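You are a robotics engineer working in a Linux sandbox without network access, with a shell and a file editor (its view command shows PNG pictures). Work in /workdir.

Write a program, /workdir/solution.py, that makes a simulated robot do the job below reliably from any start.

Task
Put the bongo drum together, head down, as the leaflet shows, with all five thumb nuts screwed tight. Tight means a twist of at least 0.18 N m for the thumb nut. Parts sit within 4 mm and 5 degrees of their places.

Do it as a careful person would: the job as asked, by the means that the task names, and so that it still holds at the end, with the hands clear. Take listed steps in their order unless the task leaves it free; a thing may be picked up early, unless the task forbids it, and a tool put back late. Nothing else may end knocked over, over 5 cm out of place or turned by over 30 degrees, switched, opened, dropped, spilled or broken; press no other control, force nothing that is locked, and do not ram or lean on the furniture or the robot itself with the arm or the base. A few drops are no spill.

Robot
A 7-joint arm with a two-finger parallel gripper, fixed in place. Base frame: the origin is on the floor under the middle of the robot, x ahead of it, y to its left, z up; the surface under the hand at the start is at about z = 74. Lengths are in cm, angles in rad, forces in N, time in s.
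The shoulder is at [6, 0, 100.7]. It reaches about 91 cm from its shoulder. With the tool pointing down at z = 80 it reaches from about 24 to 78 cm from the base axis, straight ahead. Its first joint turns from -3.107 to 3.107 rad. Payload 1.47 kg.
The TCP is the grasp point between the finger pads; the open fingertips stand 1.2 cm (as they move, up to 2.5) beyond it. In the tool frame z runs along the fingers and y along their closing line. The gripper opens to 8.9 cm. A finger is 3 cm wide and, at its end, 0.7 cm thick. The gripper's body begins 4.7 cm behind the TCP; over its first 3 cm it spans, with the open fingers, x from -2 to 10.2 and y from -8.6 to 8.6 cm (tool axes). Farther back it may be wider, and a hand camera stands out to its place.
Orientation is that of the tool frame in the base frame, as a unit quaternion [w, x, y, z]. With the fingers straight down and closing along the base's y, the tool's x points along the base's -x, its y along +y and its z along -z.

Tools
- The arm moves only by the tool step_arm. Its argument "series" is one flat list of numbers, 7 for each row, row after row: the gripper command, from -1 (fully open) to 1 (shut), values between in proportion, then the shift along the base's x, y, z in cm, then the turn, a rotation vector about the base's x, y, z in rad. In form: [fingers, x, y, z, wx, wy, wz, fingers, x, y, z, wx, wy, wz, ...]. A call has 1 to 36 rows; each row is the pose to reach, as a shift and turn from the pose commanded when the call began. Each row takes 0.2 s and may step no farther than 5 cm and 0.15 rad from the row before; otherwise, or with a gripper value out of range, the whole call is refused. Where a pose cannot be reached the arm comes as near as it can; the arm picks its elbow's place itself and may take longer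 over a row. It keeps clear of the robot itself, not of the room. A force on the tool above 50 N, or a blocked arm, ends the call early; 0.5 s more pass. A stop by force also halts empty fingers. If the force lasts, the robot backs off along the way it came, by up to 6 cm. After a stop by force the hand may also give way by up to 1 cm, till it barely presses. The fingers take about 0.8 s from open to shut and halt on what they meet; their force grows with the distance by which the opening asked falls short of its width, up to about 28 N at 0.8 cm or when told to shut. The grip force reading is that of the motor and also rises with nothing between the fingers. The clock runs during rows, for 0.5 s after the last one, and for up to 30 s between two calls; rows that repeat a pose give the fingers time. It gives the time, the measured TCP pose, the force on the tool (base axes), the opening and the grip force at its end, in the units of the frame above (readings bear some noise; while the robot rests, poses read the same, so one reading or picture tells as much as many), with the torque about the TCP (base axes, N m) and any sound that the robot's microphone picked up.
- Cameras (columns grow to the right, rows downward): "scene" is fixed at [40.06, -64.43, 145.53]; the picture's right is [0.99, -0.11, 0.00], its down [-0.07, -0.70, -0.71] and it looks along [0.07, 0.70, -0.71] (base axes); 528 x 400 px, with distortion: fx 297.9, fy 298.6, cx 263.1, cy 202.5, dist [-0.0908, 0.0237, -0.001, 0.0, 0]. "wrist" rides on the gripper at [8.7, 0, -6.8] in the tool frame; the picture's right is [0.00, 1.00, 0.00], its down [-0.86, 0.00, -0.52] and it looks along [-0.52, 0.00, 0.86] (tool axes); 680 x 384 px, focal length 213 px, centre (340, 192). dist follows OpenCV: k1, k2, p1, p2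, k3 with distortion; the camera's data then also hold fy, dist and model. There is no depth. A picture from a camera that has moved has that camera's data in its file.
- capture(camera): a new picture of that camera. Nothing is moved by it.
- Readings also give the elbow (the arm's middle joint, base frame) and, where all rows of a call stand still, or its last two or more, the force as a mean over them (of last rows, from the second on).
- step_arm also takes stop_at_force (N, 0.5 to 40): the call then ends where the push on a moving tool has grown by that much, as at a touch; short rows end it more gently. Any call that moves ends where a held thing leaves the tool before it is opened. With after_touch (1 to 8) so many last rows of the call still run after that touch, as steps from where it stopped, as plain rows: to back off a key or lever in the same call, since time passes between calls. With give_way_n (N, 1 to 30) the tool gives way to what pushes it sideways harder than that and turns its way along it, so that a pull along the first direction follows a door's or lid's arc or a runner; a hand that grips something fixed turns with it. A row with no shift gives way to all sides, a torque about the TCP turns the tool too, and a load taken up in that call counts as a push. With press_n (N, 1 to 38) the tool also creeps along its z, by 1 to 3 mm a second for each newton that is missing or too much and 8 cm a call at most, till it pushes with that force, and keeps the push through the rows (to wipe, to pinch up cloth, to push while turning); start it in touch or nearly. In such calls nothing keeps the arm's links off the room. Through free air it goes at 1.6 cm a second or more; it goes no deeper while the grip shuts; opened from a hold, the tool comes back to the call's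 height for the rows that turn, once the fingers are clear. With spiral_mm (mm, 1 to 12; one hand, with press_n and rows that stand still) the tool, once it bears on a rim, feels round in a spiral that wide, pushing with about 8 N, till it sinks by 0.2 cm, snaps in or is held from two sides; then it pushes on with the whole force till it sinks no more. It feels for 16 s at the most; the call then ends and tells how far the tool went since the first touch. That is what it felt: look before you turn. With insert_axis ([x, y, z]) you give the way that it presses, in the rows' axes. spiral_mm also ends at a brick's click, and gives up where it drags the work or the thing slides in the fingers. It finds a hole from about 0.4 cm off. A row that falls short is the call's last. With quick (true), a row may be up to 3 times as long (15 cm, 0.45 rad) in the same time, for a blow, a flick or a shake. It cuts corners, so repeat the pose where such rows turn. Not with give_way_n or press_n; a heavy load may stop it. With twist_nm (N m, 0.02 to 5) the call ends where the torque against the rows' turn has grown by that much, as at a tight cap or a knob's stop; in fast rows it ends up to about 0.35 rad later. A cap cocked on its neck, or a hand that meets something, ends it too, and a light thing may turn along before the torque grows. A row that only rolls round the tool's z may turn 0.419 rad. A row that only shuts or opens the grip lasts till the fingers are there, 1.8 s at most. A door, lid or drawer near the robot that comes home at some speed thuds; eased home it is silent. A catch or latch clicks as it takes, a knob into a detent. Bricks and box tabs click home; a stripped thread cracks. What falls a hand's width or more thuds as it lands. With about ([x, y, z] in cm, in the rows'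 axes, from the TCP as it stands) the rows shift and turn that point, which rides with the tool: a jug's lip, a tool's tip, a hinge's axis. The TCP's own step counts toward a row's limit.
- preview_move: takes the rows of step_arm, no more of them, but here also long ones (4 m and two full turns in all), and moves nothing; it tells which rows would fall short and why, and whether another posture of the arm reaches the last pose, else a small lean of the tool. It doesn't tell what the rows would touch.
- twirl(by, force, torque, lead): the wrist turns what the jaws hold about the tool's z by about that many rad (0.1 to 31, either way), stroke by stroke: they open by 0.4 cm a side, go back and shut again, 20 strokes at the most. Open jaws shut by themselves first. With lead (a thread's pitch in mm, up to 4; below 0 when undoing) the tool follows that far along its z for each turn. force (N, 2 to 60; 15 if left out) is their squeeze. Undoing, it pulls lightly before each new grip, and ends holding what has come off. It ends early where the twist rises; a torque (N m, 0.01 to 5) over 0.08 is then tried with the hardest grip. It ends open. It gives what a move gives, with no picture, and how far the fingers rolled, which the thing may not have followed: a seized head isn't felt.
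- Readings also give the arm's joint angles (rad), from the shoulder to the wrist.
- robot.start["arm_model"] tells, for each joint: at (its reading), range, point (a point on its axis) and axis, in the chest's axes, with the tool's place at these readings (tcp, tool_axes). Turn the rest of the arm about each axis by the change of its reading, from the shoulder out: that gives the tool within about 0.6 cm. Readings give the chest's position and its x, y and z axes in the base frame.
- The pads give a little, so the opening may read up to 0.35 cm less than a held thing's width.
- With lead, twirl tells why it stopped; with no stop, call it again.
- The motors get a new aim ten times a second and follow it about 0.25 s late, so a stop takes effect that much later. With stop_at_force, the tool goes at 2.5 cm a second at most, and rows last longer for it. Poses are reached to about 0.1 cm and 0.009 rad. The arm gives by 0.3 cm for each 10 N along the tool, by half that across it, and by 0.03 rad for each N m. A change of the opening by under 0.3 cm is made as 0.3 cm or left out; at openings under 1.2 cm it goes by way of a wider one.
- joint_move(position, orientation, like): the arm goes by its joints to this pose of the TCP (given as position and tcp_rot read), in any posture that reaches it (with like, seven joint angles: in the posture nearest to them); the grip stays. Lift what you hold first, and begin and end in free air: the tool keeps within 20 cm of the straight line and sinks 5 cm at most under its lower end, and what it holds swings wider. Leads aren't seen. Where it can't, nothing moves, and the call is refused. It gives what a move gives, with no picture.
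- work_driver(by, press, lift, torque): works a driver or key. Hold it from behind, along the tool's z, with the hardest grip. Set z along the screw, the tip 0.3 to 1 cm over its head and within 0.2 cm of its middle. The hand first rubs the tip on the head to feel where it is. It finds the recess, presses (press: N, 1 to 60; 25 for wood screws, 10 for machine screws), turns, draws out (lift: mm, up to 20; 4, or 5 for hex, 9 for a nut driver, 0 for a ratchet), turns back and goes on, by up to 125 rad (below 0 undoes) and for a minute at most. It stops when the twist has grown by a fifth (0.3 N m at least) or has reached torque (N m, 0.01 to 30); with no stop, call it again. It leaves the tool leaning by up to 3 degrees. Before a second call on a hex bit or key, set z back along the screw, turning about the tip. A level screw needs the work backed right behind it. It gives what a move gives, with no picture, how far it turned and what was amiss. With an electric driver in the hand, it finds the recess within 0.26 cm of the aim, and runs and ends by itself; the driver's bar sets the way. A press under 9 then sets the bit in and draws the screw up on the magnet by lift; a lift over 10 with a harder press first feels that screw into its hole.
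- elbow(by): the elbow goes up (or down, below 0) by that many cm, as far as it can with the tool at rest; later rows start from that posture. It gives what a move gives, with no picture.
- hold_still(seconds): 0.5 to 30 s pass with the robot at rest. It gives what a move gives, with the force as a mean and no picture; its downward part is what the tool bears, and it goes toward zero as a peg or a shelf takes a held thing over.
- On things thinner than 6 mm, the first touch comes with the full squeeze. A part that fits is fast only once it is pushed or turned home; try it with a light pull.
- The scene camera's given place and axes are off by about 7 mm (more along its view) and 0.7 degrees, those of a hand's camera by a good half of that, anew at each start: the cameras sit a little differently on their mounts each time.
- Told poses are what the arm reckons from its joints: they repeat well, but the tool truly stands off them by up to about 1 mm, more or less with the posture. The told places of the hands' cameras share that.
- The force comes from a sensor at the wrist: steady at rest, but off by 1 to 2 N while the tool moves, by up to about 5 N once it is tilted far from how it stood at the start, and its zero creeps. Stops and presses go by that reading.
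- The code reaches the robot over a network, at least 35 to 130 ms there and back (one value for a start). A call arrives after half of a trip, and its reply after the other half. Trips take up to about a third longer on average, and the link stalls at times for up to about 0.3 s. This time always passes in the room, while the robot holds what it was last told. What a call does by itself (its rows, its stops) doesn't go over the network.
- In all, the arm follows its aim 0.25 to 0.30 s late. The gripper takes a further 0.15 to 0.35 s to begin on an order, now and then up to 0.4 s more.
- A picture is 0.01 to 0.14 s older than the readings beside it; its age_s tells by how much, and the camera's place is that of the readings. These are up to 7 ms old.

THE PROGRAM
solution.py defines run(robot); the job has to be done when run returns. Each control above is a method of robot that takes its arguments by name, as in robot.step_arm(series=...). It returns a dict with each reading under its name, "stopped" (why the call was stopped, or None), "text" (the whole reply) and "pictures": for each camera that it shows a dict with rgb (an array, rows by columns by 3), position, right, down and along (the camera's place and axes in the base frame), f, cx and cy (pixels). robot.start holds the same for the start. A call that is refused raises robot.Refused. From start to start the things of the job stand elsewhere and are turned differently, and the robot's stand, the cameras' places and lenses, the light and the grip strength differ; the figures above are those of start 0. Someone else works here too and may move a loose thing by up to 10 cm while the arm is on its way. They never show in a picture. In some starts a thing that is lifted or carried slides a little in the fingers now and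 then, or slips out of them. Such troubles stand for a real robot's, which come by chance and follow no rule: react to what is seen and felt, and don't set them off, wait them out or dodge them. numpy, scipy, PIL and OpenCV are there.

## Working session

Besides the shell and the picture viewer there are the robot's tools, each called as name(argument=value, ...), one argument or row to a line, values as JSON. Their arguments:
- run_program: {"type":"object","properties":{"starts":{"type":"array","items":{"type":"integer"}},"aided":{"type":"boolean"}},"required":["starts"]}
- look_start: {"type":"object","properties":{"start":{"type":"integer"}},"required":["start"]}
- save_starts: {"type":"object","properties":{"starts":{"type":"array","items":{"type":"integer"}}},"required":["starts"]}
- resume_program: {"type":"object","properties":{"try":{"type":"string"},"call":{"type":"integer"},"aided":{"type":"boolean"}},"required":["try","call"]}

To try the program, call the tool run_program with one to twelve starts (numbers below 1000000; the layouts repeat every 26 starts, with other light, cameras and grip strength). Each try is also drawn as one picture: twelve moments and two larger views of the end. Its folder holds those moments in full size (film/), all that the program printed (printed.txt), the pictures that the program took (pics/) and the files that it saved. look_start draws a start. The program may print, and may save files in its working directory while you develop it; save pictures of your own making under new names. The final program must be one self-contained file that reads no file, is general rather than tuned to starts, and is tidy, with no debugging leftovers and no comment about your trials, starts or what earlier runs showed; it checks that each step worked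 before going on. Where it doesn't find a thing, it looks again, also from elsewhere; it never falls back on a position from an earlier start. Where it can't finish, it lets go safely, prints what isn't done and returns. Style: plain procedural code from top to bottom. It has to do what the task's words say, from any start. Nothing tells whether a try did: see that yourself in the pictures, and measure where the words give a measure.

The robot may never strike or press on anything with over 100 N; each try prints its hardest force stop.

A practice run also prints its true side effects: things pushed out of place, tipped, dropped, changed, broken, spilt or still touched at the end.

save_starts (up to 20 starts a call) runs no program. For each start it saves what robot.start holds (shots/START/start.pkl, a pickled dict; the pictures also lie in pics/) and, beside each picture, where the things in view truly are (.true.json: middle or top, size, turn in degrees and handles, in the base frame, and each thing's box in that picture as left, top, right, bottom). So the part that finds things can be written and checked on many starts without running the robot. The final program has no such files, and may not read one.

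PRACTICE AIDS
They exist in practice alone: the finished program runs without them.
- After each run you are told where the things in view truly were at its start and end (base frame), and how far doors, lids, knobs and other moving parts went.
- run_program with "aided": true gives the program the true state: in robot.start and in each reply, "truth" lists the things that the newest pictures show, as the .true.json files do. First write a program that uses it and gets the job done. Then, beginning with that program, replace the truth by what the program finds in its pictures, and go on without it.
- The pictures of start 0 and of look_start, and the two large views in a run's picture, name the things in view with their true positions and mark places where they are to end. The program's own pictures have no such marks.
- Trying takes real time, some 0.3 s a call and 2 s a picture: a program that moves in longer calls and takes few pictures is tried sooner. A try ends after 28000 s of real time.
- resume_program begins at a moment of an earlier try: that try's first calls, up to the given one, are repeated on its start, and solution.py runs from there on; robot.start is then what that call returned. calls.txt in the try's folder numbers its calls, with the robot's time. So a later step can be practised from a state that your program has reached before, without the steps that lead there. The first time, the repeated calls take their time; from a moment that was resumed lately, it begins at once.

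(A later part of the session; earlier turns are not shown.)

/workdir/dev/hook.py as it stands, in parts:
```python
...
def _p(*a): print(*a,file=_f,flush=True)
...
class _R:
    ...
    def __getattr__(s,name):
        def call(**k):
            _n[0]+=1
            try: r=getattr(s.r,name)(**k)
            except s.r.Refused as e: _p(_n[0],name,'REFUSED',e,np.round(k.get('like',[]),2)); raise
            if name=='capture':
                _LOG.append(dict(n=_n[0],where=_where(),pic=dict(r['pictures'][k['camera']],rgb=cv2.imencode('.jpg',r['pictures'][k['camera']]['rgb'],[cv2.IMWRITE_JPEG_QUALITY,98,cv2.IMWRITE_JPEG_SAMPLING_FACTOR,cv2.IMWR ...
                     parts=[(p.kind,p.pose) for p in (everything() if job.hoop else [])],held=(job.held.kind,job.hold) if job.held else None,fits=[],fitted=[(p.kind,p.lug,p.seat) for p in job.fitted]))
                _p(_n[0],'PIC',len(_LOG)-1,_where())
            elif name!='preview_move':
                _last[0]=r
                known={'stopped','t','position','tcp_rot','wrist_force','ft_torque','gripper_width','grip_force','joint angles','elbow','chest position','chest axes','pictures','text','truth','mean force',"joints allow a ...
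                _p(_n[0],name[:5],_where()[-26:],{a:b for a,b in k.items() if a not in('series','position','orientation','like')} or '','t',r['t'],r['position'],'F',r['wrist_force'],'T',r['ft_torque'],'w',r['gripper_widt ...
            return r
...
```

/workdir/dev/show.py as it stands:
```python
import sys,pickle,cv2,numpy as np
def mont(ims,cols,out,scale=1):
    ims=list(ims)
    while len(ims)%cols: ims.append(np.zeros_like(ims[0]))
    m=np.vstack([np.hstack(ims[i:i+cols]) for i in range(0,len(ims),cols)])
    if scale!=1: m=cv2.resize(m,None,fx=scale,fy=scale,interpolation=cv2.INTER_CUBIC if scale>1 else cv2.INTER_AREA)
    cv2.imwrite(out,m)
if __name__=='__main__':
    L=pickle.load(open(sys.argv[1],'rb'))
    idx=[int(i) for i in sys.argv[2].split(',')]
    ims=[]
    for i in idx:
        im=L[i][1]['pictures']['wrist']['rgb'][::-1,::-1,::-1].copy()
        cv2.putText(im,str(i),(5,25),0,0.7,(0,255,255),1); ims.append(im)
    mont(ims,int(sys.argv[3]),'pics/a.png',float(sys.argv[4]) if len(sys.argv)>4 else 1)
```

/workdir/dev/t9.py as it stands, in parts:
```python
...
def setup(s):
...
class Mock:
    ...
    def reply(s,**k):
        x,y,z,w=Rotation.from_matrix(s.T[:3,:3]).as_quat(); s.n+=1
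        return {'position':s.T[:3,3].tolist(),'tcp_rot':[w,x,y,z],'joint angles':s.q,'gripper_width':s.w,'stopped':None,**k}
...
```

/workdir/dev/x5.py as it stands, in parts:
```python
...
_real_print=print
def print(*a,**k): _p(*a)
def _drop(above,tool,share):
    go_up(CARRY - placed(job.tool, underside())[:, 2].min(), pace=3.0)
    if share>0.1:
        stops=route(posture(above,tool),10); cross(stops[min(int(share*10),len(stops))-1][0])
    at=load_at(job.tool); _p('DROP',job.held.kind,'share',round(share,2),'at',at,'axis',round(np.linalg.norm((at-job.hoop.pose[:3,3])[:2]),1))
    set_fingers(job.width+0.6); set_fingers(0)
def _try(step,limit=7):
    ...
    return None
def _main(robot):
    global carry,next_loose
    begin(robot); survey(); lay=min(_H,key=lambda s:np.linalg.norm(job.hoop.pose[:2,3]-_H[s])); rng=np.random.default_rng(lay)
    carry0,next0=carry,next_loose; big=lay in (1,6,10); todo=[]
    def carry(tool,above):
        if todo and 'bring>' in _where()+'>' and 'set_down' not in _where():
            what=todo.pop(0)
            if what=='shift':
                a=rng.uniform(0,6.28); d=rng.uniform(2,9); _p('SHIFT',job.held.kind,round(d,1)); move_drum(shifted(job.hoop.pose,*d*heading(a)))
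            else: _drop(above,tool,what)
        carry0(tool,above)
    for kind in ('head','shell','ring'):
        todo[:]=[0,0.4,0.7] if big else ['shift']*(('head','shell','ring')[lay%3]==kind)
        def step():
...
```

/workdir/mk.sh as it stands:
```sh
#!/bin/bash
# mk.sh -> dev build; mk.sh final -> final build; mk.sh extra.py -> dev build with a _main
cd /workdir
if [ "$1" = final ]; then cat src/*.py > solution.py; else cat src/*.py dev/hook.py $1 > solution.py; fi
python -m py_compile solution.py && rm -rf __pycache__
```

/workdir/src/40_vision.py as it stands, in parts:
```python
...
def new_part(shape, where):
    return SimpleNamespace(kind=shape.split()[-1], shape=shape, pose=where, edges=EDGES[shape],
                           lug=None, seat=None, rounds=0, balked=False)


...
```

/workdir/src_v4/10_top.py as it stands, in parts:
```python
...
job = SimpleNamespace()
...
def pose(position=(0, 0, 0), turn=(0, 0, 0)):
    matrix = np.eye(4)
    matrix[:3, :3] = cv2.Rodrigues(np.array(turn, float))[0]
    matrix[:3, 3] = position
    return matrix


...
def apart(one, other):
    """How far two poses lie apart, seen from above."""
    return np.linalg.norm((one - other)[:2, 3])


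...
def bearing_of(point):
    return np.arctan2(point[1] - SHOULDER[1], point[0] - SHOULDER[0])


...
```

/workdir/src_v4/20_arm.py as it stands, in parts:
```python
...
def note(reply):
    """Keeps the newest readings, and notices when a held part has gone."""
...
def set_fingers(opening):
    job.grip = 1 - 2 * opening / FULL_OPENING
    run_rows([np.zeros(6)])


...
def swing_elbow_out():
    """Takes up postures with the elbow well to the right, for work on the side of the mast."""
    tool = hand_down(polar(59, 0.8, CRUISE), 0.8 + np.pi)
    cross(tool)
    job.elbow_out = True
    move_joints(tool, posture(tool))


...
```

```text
                ~~~~~^^^^^^^^^^^^^^^^^^^^^^^
  File "solution.py", line 1467, in print
    def print(*a,**k): _p(*a)
                       ~~^^^^
RecursionError: maximum recursion depth exceeded

start 35: the program crashed; ended at 0 s after 0 calls; force stops 0; side effects: none; picture: runs/022_start35/film.png
truly, at the start (base frame, cm): drum hoop middle [24.0, 52.8, 82.4], turned 0.0 degrees; drum head middle [-2.1, 45.9, 74.9], turned -40.0 degrees; drum shell middle [-7.5, 70.5, 80.2], turned 179.0 degrees; bottom ring middle [61.8, 56.7, 74.9], turned 177.0 degrees; lug spacer middle [38.6, 33.6, 74.4], turned -107.0 degrees; lug spacer middle [31.0, 30.9, 74.4], turned 164.0 degrees; lug spacer middle [42.7, 60.1, 74.4], turned -14.0 degrees; lug spacer middle [42.8, 48.8, 74.4], turned -66.0 degrees; lug spacer middle [58.0, 41.6, 74.4], turned 0.0 degrees; thumb nut middle [39.2, 38.1, 74.7], turned 162.0 degrees; thumb nut middle [31.0, 67.6, 74.7], turned 98.0 degrees; thumb nut middle [29.9, 37.2, 74.7], turned -54.0 degrees; thumb nut middle [39.1, 55.9, 74.7], turned 93.0 degrees; thumb nut middle [70.3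, 41.1, 74.7], turned 155.0 degrees
truly, at the end (base frame, cm): drum hoop middle [24.0, 52.8, 82.4], turned 0.0 degrees; drum head middle [-2.1, 45.9, 74.9], turned -40.0 degrees; drum shell middle [-7.5, 70.5, 80.2], turned 179.0 degrees; bottom ring middle [61.8, 56.7, 74.9], turned 177.0 degrees; lug spacer middle [38.6, 33.6, 74.4], turned -107.0 degrees; lug spacer middle [31.0, 30.9, 74.4], turned 164.0 degrees; lug spacer middle [42.7, 60.1, 74.4], turned -14.0 degrees; lug spacer middle [42.8, 48.8, 74.4], turned -66.0 degrees; lug spacer middle [58.0, 41.6, 74.4], turned 0.0 degrees; thumb nut middle [39.2, 38.1, 74.7], turned 162.0 degrees; thumb nut middle [31.0, 67.6, 74.7], turned 98.0 degrees; thumb nut middle [29.9, 37.2, 74.7], turned -54.0 degrees; thumb nut middle [39.1, 55.9, 74.7], turned 93.0 degrees; thumb nut middle [70.3, 41.1, 74.7], turned 155.0 degrees
          ~~~~~^^^^^^^^^^^^^^^^^^^^^^^
  File "solution.py", line 1467, in print
    def print(*a,**k): _p(*a)
                       ~~^^^^
  File "solution.py", line 1405, in _p
    def _p(*a): print(*a,file=_f,flush=True)
                ~~~~~^^^^^^^^^^^^^^^^^^^^^^^
  File "solution.py", line 1467, in print
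    def print(*a,**k): _p(*a)
                       ~~^^^^
  File "solution.py", line 1405, in _p
    def _p(*a): print(*a,file=_f,flush=True)
                ~~~~~^^^^^^^^^^^^^^^^^^^^^^^
  File "solution.py", line 1467, in print
    def print(*a,**k): _p(*a)
                       ~~^^^^
  File "solution.py", line 1405, in _p
    def _p(*a): print(*a,file=_f,flush=True)
                ~~~~~^^^^^^^^^^^^^^^^^^^^^^^
  File "solution.py", line 1467, in print
    def print(*a,**k): _p(*a)
                       ~~^^^^
  File "solution.py", line 1405, in _p
    def _p(*a): print(*a,file=_f,flush=True)
                ~~~~~^^^^^^^^^^^^^^^^^^^^^^^
  File "solution.py", line 1467, in print
    def print(*a,**k): _p(*a)
                       ~~^^^^
  File "solution.py", line 1405, in _p
    def _p(*a): print(*a,file=_f,flush=True)
                ~~~~~^^^^^^^^^^^^^^^^^^^^^^^
  File "solution.py", line 1467, in print
    def print(*a,**k): _p(*a)
                       ~~^^^^
  File "solution.py", line 1405, in _p
    def _p(*a): print(*a,file=_f,flush=True)
                ~~~~~^^^^^^^^^^^^^^^^^^^^^^^
  File "solution.py", line 1467, in print
    def print(*a,**k): _p(*a)
                       ~~^^^^
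  File "solution.py", line 1405, in _p
    def _p(*a): print(*a,file=_f,flush=True)
                ~~~~~^^^^^^^^^^^^^^^^^^^^^^^
  File "solution.py", line 1467, in print
    def print(*a,**k): _p(*a)
                       ~~^^^^
  File "solution.py", line 1405, in _p
    def _p(*a): print(*a,file=_f,flush=True)
                ~~~~~^^^^^^^^^^^^^^^^^^^^^^^
  File "solution.py", line 1467, in print
    def print(*a,**k): _p(*a)
                       ~~^^^^
  File "solution.py", line 1405, in _p
    def _p(*a): print(*a,file=_f,flush=True)
                ~~~~~^^^^^^^^^^^^^^^^^^^^^^^
  File "solution.py", line 1467, in print
    def print(*a,**k): _p(*a)
                       ~~^^^^
  File "solution.py", line 1405, in _p
    def _p(*a): print(*a,file=_f,flush=True)
                ~~~~~^^^^^^^^^^^^^^^^^^^^^^^
  File "solution.py", line 1467, in print
    def print(*a,**k): _p(*a)
                       ~~^^^^
RecursionError: maximum recursion depth exceeded

start 39: the program crashed; ended at 0 s after 0 calls; force stops 0; side effects: none; picture: runs/022_start39/film.png
truly, at the start (base frame, cm): drum hoop middle [12.4, 56.2, 82.4], turned -1.0 degrees; drum head middle [-9.5, 46.8, 74.9], turned 0.0 degrees; drum shell middle [-10.6, 66.4, 80.2], turned -103.0 degrees; bottom ring middle [40.5, 63.5, 74.9], turned 0.0 degrees; lug spacer middle [63.9, 47.2, 74.4], turned -89.0 degrees; lug spacer middle [57.8, 50.6, 74.4], turned -161.0 degrees; lug spacer middle [8.5, 41.9, 74.4], turned -10.0 degrees; lug spacer middle [35.1, 44.1, 74.4], turned -46.0 degrees; lug spacer middle [56.2, 68.8, 74.4], turned 72.0 degrees; thumb nut middle [26.8, 46.4, 74.7], turned 1.0 degrees; thumb nut middle [39.8, 47.5, 74.7], turned -11.0 degrees; thumb nut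 middle [25.0, 69.9, 74.7], turned 93.0 degrees; thumb nut middle [45.7, 49.6, 74.7], turned 3.0 degrees; thumb nut middle [50.9, 47.1, 74.7], turned -165.0 degrees
truly, at the end (base frame, cm): drum hoop middle [12.4, 56.2, 82.4], turned -1.0 degrees; drum head middle [-9.5, 46.8, 74.9], turned 0.0 degrees; drum shell middle [-10.6, 66.4, 80.2], turned -103.0 degrees; bottom ring middle [40.5, 63.5, 74.9], turned 0.0 degrees; lug spacer middle [63.9, 47.2, 74.4], turned -89.0 degrees; lug spacer middle [57.8, 50.6, 74.4], turned -161.0 degrees; lug spacer middle [8.5, 41.9, 74.4], turned -10.0 degrees; lug spacer middle [35.1, 44.1, 74.4], turned -46.0 degrees; lug spacer middle [56.2, 68.8, 74.4], turned 72.0 degrees; thumb nut middle [26.8, 46.4, 74.7], turned 1.0 degrees; thumb nut middle [39.8, 47.5, 74.7], turned -11.0 degrees; thumb nut middle [25.0, 69.9, 74.7], turned 93.0 degrees; thumb nut middle [45.7, 49.6, 74.7], turned 3.0 degrees; thumb nut middle [50.9, 47.1, 74.7], turned -165.0 degrees
          ~~~~~^^^^^^^^^^^^^^^^^^^^^^^
  File "solution.py", line 1467, in print
    def print(*a,**k): _p(*a)
                       ~~^^^^
  File "solution.py", line 1405, in _p
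    def _p(*a): print(*a,file=_f,flush=True)
                ~~~~~^^^^^^^^^^^^^^^^^^^^^^^
  File "solution.py", line 1467, in print
    def print(*a,**k): _p(*a)
                       ~~^^^^
  File "solution.py", line 1405, in _p
    def _p(*a): print(*a,file=_f,flush=True)
                ~~~~~^^^^^^^^^^^^^^^^^^^^^^^
  File "solution.py", line 1467, in print
    def print(*a,**k): _p(*a)
                       ~~^^^^
  File "solution.py", line 1405, in _p
    def _p(*a): print(*a,file=_f,flush=True)
                ~~~~~^^^^^^^^^^^^^^^^^^^^^^^
  File "solution.py", line 1467, in print
    def print(*a,**k): _p(*a)
                       ~~^^^^
  File "solution.py", line 1405, in _p
    def _p(*a): print(*a,file=_f,flush=True)
                ~~~~~^^^^^^^^^^^^^^^^^^^^^^^
  File "solution.py", line 1467, in print
    def print(*a,**k): _p(*a)
                       ~~^^^^
  File "solution.py", line 1405, in _p
    def _p(*a): print(*a,file=_f,flush=True)
                ~~~~~^^^^^^^^^^^^^^^^^^^^^^^
  File "solution.py", line 1467, in print
    def print(*a,**k): _p(*a)
                       ~~^^^^
  File "solution.py", line 1405, in _p
    def _p(*a): print(*a,file=_f,flush=True)
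                ~~~~~^^^^^^^^^^^^^^^^^^^^^^^
  File "solution.py", line 1467, in print
    def print(*a,**k): _p(*a)
                       ~~^^^^
  File "solution.py", line 1405, in _p
    def _p(*a): print(*a,file=_f,flush=True)
                ~~~~~^^^^^^^^^^^^^^^^^^^^^^^
  File "solution.py", line 1467, in print
    def print(*a,**k): _p(*a)
                       ~~^^^^
  File "solution.py", line 1405, in _p
    def _p(*a): print(*a,file=_f,flush=True)
                ~~~~~^^^^^^^^^^^^^^^^^^^^^^^
  File "solution.py", line 1467, in print
    def print(*a,**k): _p(*a)
                       ~~^^^^
  File "solution.py", line 1405, in _p
    def _p(*a): print(*a,file=_f,flush=True)
                ~~~~~^^^^^^^^^^^^^^^^^^^^^^^
  File "solution.py", line 1467, in print
    def print(*a,**k): _p(*a)
                       ~~^^^^
  File "solution.py", line 1405, in _p
    def _p(*a): print(*a,file=_f,flush=True)
                ~~~~~^^^^^^^^^^^^^^^^^^^^^^^
  File "solution.py", line 1467, in print
    def print(*a,**k): _p(*a)
                       ~~^^^^
RecursionError: maximum recursion depth exceeded

start 50: the program crashed; ended at 0 s after 0 calls; force stops 0; side effects: none; picture: runs/022_start50/film.png
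truly, at the start (base frame, cm): drum hoop middle [3.7, 54.2, 82.4], turned 172.0 degrees; drum head middle [-22.1, 33.8, 74.9], turned 116.0 degrees; drum shell middle [-22.1, 58.6, 80.2], turned -5.0 degrees; bottom ring middle [35.4, 54.4, 74.9], turned 2.0 degrees; lug spacer middle [-0.5, 25.3, 74.4], turned 21.0 degrees; lug spacer middle [4.3, 38.4, 74.4], turned -107.0 degrees; lug spacer middle [33.1, 31.4, 74.4], turned -150.0 degrees; lug spacer middle [22.0, 29.5, 74.4], turned -100.0 degrees; lug spacer middle [54.5, 38.3, 74.4], turned -172.0 degrees; thumb nut middle [49.6, 32.3, 74.7], turned -137.0 degrees; thumb nut middle [14.9, 38.2, 74.7], turned 84.0 degrees; thumb nut middle [29.6, 36.4, 74.7], turned 21.0 degrees; thumb nut middle [42.0, 34.3, 74.7], turned -143.0 degrees; thumb nut middle [58.7, 44.5, 74.7], turned -144.0 degrees
truly, at the end (base frame, cm): drum hoop middle [3.7, 54.2, 82.4], turned 172.0 degrees; drum head middle [-22.1, 33.8, 74.9], turned 116.0 degrees; drum shell middle [-22.1, 58.6, 80.2], turned -5.0 degrees; bottom ring middle [35.4, 54.4, 74.9], turned 2.0 degrees; lug spacer middle [-0.5, 25.3, 74.4], turned 21.0 degrees; lug spacer middle [4.3, 38.4, 74.4], turned -107.0 degrees; lug spacer middle [33.1, 31.4, 74.4], turned -150.0 degrees; lug spacer middle [22.0, 29.5, 74.4], turned -100.0 degrees; lug spacer middle [54.5, 38.3, 74.4], turned -172.0 degrees; thumb nut middle [49.6, 32.3, 74.7], turned -137.0 degrees; thumb nut middle [14.9, 38.2, 74.7], turned 84.0 degrees; thumb nut middle [29.6, 36.4, 74.7], turned 21.0 degrees; thumb nut middle [42.0, 34.3, 74.7], turned -143.0 degrees; thumb nut middle [58.7, 44.5, 74.7], turned -144.0 degrees
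          ~~~~~^^^^^^^^^^^^^^^^^^^^^^^
  File "solution.py", line 1467, in print
    def print(*a,**k): _p(*a)
                       ~~^^^^
  File "solution.py", line 1405, in _p
    def _p(*a): print(*a,file=_f,flush=True)
                ~~~~~^^^^^^^^^^^^^^^^^^^^^^^
  File "solution.py", line 1467, in print
    def print(*a,**k): _p(*a)
                       ~~^^^^
  File "solution.py", line 1405, in _p
    def _p(*a): print(*a,file=_f,flush=True)
                ~~~~~^^^^^^^^^^^^^^^^^^^^^^^
  File "solution.py", line 1467, in print
    def print(*a,**k): _p(*a)
                       ~~^^^^
  File "solution.py", line 1405, in _p
    def _p(*a): print(*a,file=_f,flush=True)
                ~~~~~^^^^^^^^^^^^^^^^^^^^^^^
  File "solution.py", line 1467, in print
    def print(*a,**k): _p(*a)
                       ~~^^^^
  File "solution.py", line 1405, in _p
    def _p(*a): print(*a,file=_f,flush=True)
                ~~~~~^^^^^^^^^^^^^^^^^^^^^^^
  File "solution.py", line 1467, in print
    def print(*a,**k): _p(*a)
                       ~~^^^^
  File "solution.py", line 1405, in _p
    def _p(*a): print(*a,file=_f,flush=True)
                ~~~~~^^^^^^^^^^^^^^^^^^^^^^^
  File "solution.py", line 1467, in print
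    def print(*a,**k): _p(*a)
                       ~~^^^^
  File "solution.py", line 1405, in _p
    def _p(*a): print(*a,file=_f,flush=True)
                ~~~~~^^^^^^^^^^^^^^^^^^^^^^^
  File "solution.py", line 1467, in print
    def print(*a,**k): _p(*a)
                       ~~^^^^
  File "solution.py", line 1405, in _p
    def _p(*a): print(*a,file=_f,flush=True)
                ~~~~~^^^^^^^^^^^^^^^^^^^^^^^
  File "solution.py", line 1467, in print
    def print(*a,**k): _p(*a)
                       ~~^^^^
  File "solution.py", line 1405, in _p
    def _p(*a): print(*a,file=_f,flush=True)
                ~~~~~^^^^^^^^^^^^^^^^^^^^^^^
  File "solution.py", line 1467, in print
    def print(*a,**k): _p(*a)
                       ~~^^^^
  File "solution.py", line 1405, in _p
    def _p(*a): print(*a,file=_f,flush=True)
                ~~~~~^^^^^^^^^^^^^^^^^^^^^^^
  File "solution.py", line 1467, in print
    def print(*a,**k): _p(*a)
                       ~~^^^^
  File "solution.py", line 1405, in _p
    def _p(*a): print(*a,file=_f,flush=True)
                ~~~~~^^^^^^^^^^^^^^^^^^^^^^^
  File "solution.py", line 1467, in print
    def print(*a,**k): _p(*a)
                       ~~^^^^
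RecursionError: maximum recursion depth exceeded

start 71: the program crashed; ended at 0 s after 0 calls; force stops 0; side effects: none; picture: runs/022_start71/film.png
truly, at the start (base frame, cm): drum hoop middle [59.5, 31.5, 82.4], turned -39.0 degrees; drum head middle [24.5, 39.7, 74.9], turned 127.0 degrees; drum shell middle [41.0, 52.6, 80.2], turned 59.0 degrees; bottom ring middle [88.0, 6.7, 74.9], turned -102.0 degrees; lug spacer middle [43.3, 25.0, 74.4], turned -121.0 degrees; lug spacer middle [37.0, 31.4, 74.4], turned -79.0 degrees; lug spacer middle [37.8, 23.8, 74.4], turned -54.0 degrees; lug spacer middle [72.0, -4.7, 74.4], turned 84.0 degrees; lug spacer middle [75.2, -16.4, 74.4], turned 9.0 degrees; thumb nut middle [55.6, 11.5, 74.7], turned -117.0 degrees; thumb nut middle [60.6, 8.8, 74.7], turned -39.0 degrees; thumb nut middle [71.7, 18.1, 74.7], turned -122.0 degrees; thumb nut middle [49.2, 8.1, 74.7], turned 97.0 degrees; thumb nut middle [50.6, 17.2, 74.7], turned -94.0 degrees
truly, at the end (base frame, cm): drum hoop middle [59.5, 31.5, 82.4], turned -39.0 degrees; drum head middle [24.5, 39.7, 74.9], turned 127.0 degrees; drum shell middle [41.0, 52.6, 80.2], turned 59.0 degrees; bottom ring middle [88.0, 6.7, 74.9], turned -102.0 degrees; lug spacer middle [43.3, 25.0, 74.4], turned -121.0 degrees; lug spacer middle [37.0, 31.4, 74.4], turned -79.0 degrees; lug spacer middle [37.8, 23.8, 74.4], turned -54.0 degrees; lug spacer middle [72.0, -4.7, 74.4], turned 84.0 degrees; lug spacer middle [75.2, -16.4, 74.4], turned 9.0 degrees; thumb nut middle [55.6, 11.5, 74.7], turned -117.0 degrees; thumb nut middle [60.6, 8.8, 74.7], turned -39.0 degrees; thumb nut middle [71.7, 18.1, 74.7], turned -122.0 degrees; thumb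 nut middle [49.2, 8.1, 74.7], turned 97.0 degrees; thumb nut middle [50.6, 17.2, 74.7], turned -94.0 degrees
          ~~~~~^^^^^^^^^^^^^^^^^^^^^^^
  File "solution.py", line 1467, in print
    def print(*a,**k): _p(*a)
                       ~~^^^^
  File "solution.py", line 1405, in _p
    def _p(*a): print(*a,file=_f,flush=True)
                ~~~~~^^^^^^^^^^^^^^^^^^^^^^^
  File "solution.py", line 1467, in print
    def print(*a,**k): _p(*a)
                       ~~^^^^
  File "solution.py", line 1405, in _p
    def _p(*a): print(*a,file=_f,flush=True)
                ~~~~~^^^^^^^^^^^^^^^^^^^^^^^
  File "solution.py", line 1467, in print
    def print(*a,**k): _p(*a)
                       ~~^^^^
  File "solution.py", line 1405, in _p
    def _p(*a): print(*a,file=_f,flush=True)
                ~~~~~^^^^^^^^^^^^^^^^^^^^^^^
  File "solution.py", line 1467, in print
    def print(*a,**k): _p(*a)
                       ~~^^^^
  File "solution.py", line 1405, in _p
    def _p(*a): print(*a,file=_f,flush=True)
                ~~~~~^^^^^^^^^^^^^^^^^^^^^^^
  File "solution.py", line 1467, in print
    def print(*a,**k): _p(*a)
                       ~~^^^^
  File "solution.py", line 1405, in _p
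    def _p(*a): print(*a,file=_f,flush=True)
                ~~~~~^^^^^^^^^^^^^^^^^^^^^^^
  File "solution.py", line 1467, in print
    def print(*a,**k): _p(*a)
                       ~~^^^^
  File "solution.py", line 1405, in _p
    def _p(*a): print(*a,file=_f,flush=True)
                ~~~~~^^^^^^^^^^^^^^^^^^^^^^^
  File "solution.py", line 1467, in print
    def print(*a,**k): _p(*a)
                       ~~^^^^
  File "solution.py", line 1405, in _p
    def _p(*a): print(*a,file=_f,flush=True)
                ~~~~~^^^^^^^^^^^^^^^^^^^^^^^
  File "solution.py", line 1467, in print
    def print(*a,**k): _p(*a)
                       ~~^^^^
  File "solution.py", line 1405, in _p
    def _p(*a): print(*a,file=_f,flush=True)
                ~~~~~^^^^^^^^^^^^^^^^^^^^^^^
  File "solution.py", line 1467, in print
    def print(*a,**k): _p(*a)
                       ~~^^^^
  File "solution.py", line 1405, in _p
    def _p(*a): print(*a,file=_f,flush=True)
                ~~~~~^^^^^^^^^^^^^^^^^^^^^^^
  File "solution.py", line 1467, in print
    def print(*a,**k): _p(*a)
                       ~~^^^^
  File "solution.py", line 1405, in _p
    def _p(*a): print(*a,file=_f,flush=True)
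                ~~~~~^^^^^^^^^^^^^^^^^^^^^^^
  File "solution.py", line 1467, in print
    def print(*a,**k): _p(*a)
                       ~~^^^^
RecursionError: maximum recursion depth exceeded
```

```bash
cd /workdir; python - <<'E'
s=open('dev/x5.py').read()
s=s.replace("def print(*a,**k): _p(*a)","def print(*a,**k): _real_print(*a,file=_f,flush=True)")
s=s.replace("def _main(robot):\n    global carry,next_loose\n","def _main(robot):\n    try: _main2(robot)\n    except Exception: _p(traceback.format_exc()); _real_print(traceback.format_exc()[-400:])\ndef _main2(robot):\n    global carry,next_loose\n")
open('dev/x5.py','w').write(s)
E
./mk.sh dev/x5.py; cat dev/t9.py | head -70
```

```text
# the whole job on a kinematic mock of the robot, with true places and no vision
from lib import *
from lay import things
import lib,os
def setup(s):
    job.robot=SimpleNamespace(start=pickle.load(open(f'shots/{s}/start.pkl','rb'))); P=[]
    for kind in NAME:
        for t in things(s):
            if t['name']==NAME[kind]:
                a=np.radians(t['yaw']+90); off={'hoop':.85,'ring':1.03}.get(kind,0)
                P.append(new_part(kind,pose((*(t['centre'][:2]-off*heading(a)[:2]),BENCH),(0,0,a))))
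    job.hoop=P[0]; job.loose=P[1:]; job.fitted=[]
    taken=np.vstack([footprint(p.kind,p.pose) for p in P]); grid = np.array(list(product(*map(np.arange, taken.min(0)[:2], taken.max(0)[:2], (3, 3)), [BENCH])))
    job.area=ConvexHull(taken[:,:2]).equations
    job.places=[(p.kind,p.pose) for p in job.loose]+[("spacer", pose(spot)) for spot in grid[beyond_job(grid) < -3]]; job.area=ConvexHull(np.vstack([taken,SHOULDER])[:,:2]).equations; job.doubtful=job.hoop.pose[:3,3]
class Mock:
    class Refused(Exception): pass
    def __init__(s,start): s.start=start; s.q=np.array(start['joint angles']); s.T=arm_at(s.q)[0]; s.w=8.9; s.n=0; s.nj=0; s.notes=[]; s.target=None
    def reply(s,**k):
        x,y,z,w=Rotation.from_matrix(s.T[:3,:3]).as_quat(); s.n+=1
        return {'position':s.T[:3,3].tolist(),'tcp_rot':[w,x,y,z],'joint angles':s.q,'gripper_width':s.w,'stopped':None,**k}
    def step_arm(s,series,**k):
        r=np.reshape(series,(-1,7)); T=s.T.copy(); T[:3,3]+=r[-1,1:4]; T[:3,:3]=pose(turn=r[-1,4:])[:3,:3]@T[:3,:3]
        w=8.9*(1-r[-1,0])/2; s.w=w if w>0.01 else (job.held.width if job.held else GRIPS[s.target][2])
        if job.held and k.get('stop_at_force') and job.held is not job.hoop:
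            f=BENCH+({**SEAT,'nut':THREAD_TOP}[job.held.kind] if np.linalg.norm((T@job.hold-job.hoop.pose)[:2,3])<11 else 0)
            T[2,3]+=max(f-(T@job.hold)[2,3],0)
        if np.linalg.norm((T-s.T)[:2,3])>6 and job.held is not job.hoop and T[2,3]>85 and abs((T-s.T)[2,3])<5: s.notes.append('STEP r%.0f b%.0f>r%.0f b%.0f'%(range_of(s.T[:3,3]),np.degrees(bearing_of(s.T[:3,3])),range_of(T[:3,3]),np.degrees(bearing_of(T[:3,3]))))
        sw=(arm_at(s.q)[1][3]-SHOULDER)@heading(bearing_of(s.T[:3,3])-np.pi/2)/min((84-range_of(s.T[:3,3]))/36,1); q=solve_arm(T,s.q,sw)
        if q is None: s.notes.append('unreach r%.0f z%.0f'%(range_of(T[:3,3]),T[2,3]))
        else:
            s.q=q
            if mast_gap(q)<10.5: s.notes.append('mast %.1f'%mast_gap(q))
        s.T=T; return s.reply()
    def joint_move(s,position,orientation,like):
        if not is_direct(s.q,np.array(like)): s.notes.append('indirect r%.0f b%.0f>r%.0f b%.0f'%(range_of(s.T[:3,3]),np.degrees(bearing_of(s.T[:3,3])),range_of(position),np.degrees(bearing_of(position))))
        w,x,y,z=orientation; s.T=pose(position,Rotation.from_quat([x,y,z,w]).as_rotvec()); s.q=np.array(like); s.nj+=1; return s.reply()
    def twirl(s,**k): s.w=3.9; return s.reply(stopped='torque',**{'fingers rolled':0.1})
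if __name__=='__main__':
  G=lib.__dict__; pg=plan_grip
  def plan_grip2(p):
      g,a=pg(p); job.robot.target=p.kind; lean=np.arcsin(g[2,0]); hand=np.vstack([block_points(b,.5) for b in hand_blocks(GRIPS[p.kind][4])+list(CAMERA_BODY)])
      gap=clearance(placed(g,hand),everything(but=p))
      if abs(lean)>.15 or gap<1: job.robot.notes.append(f'{p.kind[:2]}:r{range_of(p.pose[:3,3]):.0f},l{lean:.1f},g{gap:.1f}')
      return g,a
  pp=plan_putting
  def pp2(where,obs,*a,**k):
      r=pp(where,obs,*a,**k)
      if r and job.held.kind in('head','ring') and 'G' in os.environ:
          hand=np.vstack([block_points(b,.3) for b in hand_blocks(GRIPS[job.held.kind][2]+1.2)+list(CAMERA_BODY)]); job.robot.notes.append('put %s g%.2f'%(job.held.kind,clearance(placed(r[0],hand),obs)))
      return r
  G['plan_putting']=pp2
  def md():
      return views_round(job.hoop.pose[:3,3],3)
  G.update(look=lambda:None,confirm=lambda p:None,check_hold=lambda:None,fit_drum=lambda *a,**k:1,agreement=lambda *a:(1,100),review=lambda *a:None,measure_drum=md,renew_loose=lambda v:None,plan_grip=plan_grip2)
  for s in map(int,sys.argv[1:]):
    t0=time.time(); setup(s); R=Mock(job.robot.start); h0=job.hoop.pose
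    def sv():
        sweep(46, range(-100, 101, 25), 1); sweep(54, range(90, -61, -25), -1); setup(s); job.robot=R
        if bearing_of(job.hoop.pose[:3,3])>1: swing_elbow_out(); sweep(54,(120,100),-1)
        views_round(job.hoop.pose[:3,3],4)
        if 'B' in os.environ: bench_views(46); bench_views(58); bench_views(34)
    G['survey']=sv; run(R)
    print(s,'calls',R.n,'joint',R.nj,'pull %.1f'%np.linalg.norm((job.hoop.pose-h0)[:3,3]),' '.join(R.notes),'%.0fs'%(time.time()-t0),flush=True)
```

```bash
cd /workdir; mkdir -p /tmp/h && cat > dev/t50.py <<'E'
from t9 import *
import lib,os,time as _time
G=lib.__dict__; pg=plan_grip; os.chdir('/tmp/h')
def plan_grip2(p):
    g,a=pg(p); job.robot.r.target=p.kind; return g,a
def rl(v):
    k=G['_lastdrop']; job.loose.append(new_part(k,next(w for kk,w in job.places if kk==k and all(apart(w,p.pose)>2 for p in job.loose))))
G.update(look=lambda:None,confirm=lambda p:None,check_hold=lambda:None,fit_drum=lambda *a,**k:1,agreement=lambda *a:(1,100),review=lambda *a:None,measure_drum=lambda:[],renew_loose=rl,plan_grip=plan_grip2)
exec(open('/workdir/dev/hook.py').read()+open('/workdir/dev/x5.py').read().replace('<4300','<40').replace("set_fingers(job.width+0.6); set_fingers(0)","globals()['_lastdrop']=job.held.kind; job.robot.r.w=0; note(job.robot.r.reply())"),G)
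s=int(sys.argv[1]); os.chdir('/workdir'); setup(s); R=Mock(job.robot.start); os.chdir('/tmp/h')
rep=R.reply
R.reply=lambda **k:{**rep(**k),'t':0,'wrist_force':0,'ft_torque':0}
def sv():
    r=job.robot; os.chdir('/workdir'); setup(s); os.chdir('/tmp/h'); job.robot=r
    if bearing_of(job.hoop.pose[:3,3])>1: swing_elbow_out()
G['survey']=sv; G['run'](R)
E
cd dev; for s in 1 0; do timeout 300 python t50.py $s 2>&1 | tail -8; grep -E "DROP|RESULT|SHIFT|TARGET|trouble" /tmp/h/out.txt | head -14; done
```

```text
n0 n0 s0 s0 n0 n0 n0 n0 s0 s0 n0 n0 n0 n0 s0 s0 n0 n0 n0 n0 s0 s0 n0 n0 n0 n0 s0 s0 n0 n0 n0 n0 s0 s0 n0 n0 n0 n0 s0 s0 n0 n0 n0 n0 s0 s0 n0 n0 n0 n0 s0 s0
DROP head share 0 at [12.3 50.4 93.3] axis 24.9
   trouble: the head has slipped from the fingers
DROP head share 0.4 at [21.55 45.56 93.3 ] axis 14.6
   trouble: the head has slipped from the fingers
DROP head share 0.7 at [27.41 40.89 93.3 ] axis 7.2
   trouble: the head has slipped from the fingers
RESULT big head 3
DROP shell share 0 at [27.76 70.97 93.3 ] axis 35.7
   trouble: the shell has slipped from the fingers
DROP shell share 0.4 at [32.09 56.47 93.3 ] axis 20.9
   trouble: the shell has slipped from the fingers
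DROP shell share 0.7 at [33.09 45.77 93.3 ] axis 10.3
   trouble: the shell has slipped from the fingers
RESULT big shell 3
n0 n0 s0 s0 n0 n0 n0 n0 s0 s0 n0 n0 n0 n0 s0 s0 n0 n0 n0 n0 s0 s0 n0 n0 n0 n0 s0 s0 n0 n0 n0 n0 s0 s0 n0 n0 n0 n0 s0 s0 n0 n0 n0 n0 s0 s0 n0 n0 n0 n0 s0 s0 n0 n0 n0 n0 s0 s0 n0 n0 n0 n0 s0 s0 n0 n0 n0 n0 s0 s0 n0 n0 n0 n0 s0 s0 n0 n0 n0
SHIFT head 3.9
RESULT big head 0
RESULT big shell 0
RESULT big ring 0
TARGET nut [26.  30.2] axis 18.9
DROP nut share 0 at [26.  30.2 93.3] axis 18.9
TARGET nut [26.  30.2] axis 18.9
RESULT nut 0
DROP nut share 0.78 at [33.43 32.96 93.3 ] axis 12.8
TARGET nut [26.  30.2] axis 18.9
RESULT nut 0
TARGET spacer [40.5  8.1] axis 19.1
DROP spacer share 0.51 at [43.84 12.08 93.3 ] axis 14.7
TARGET spacer [40.5  8.1] axis 19.1
```

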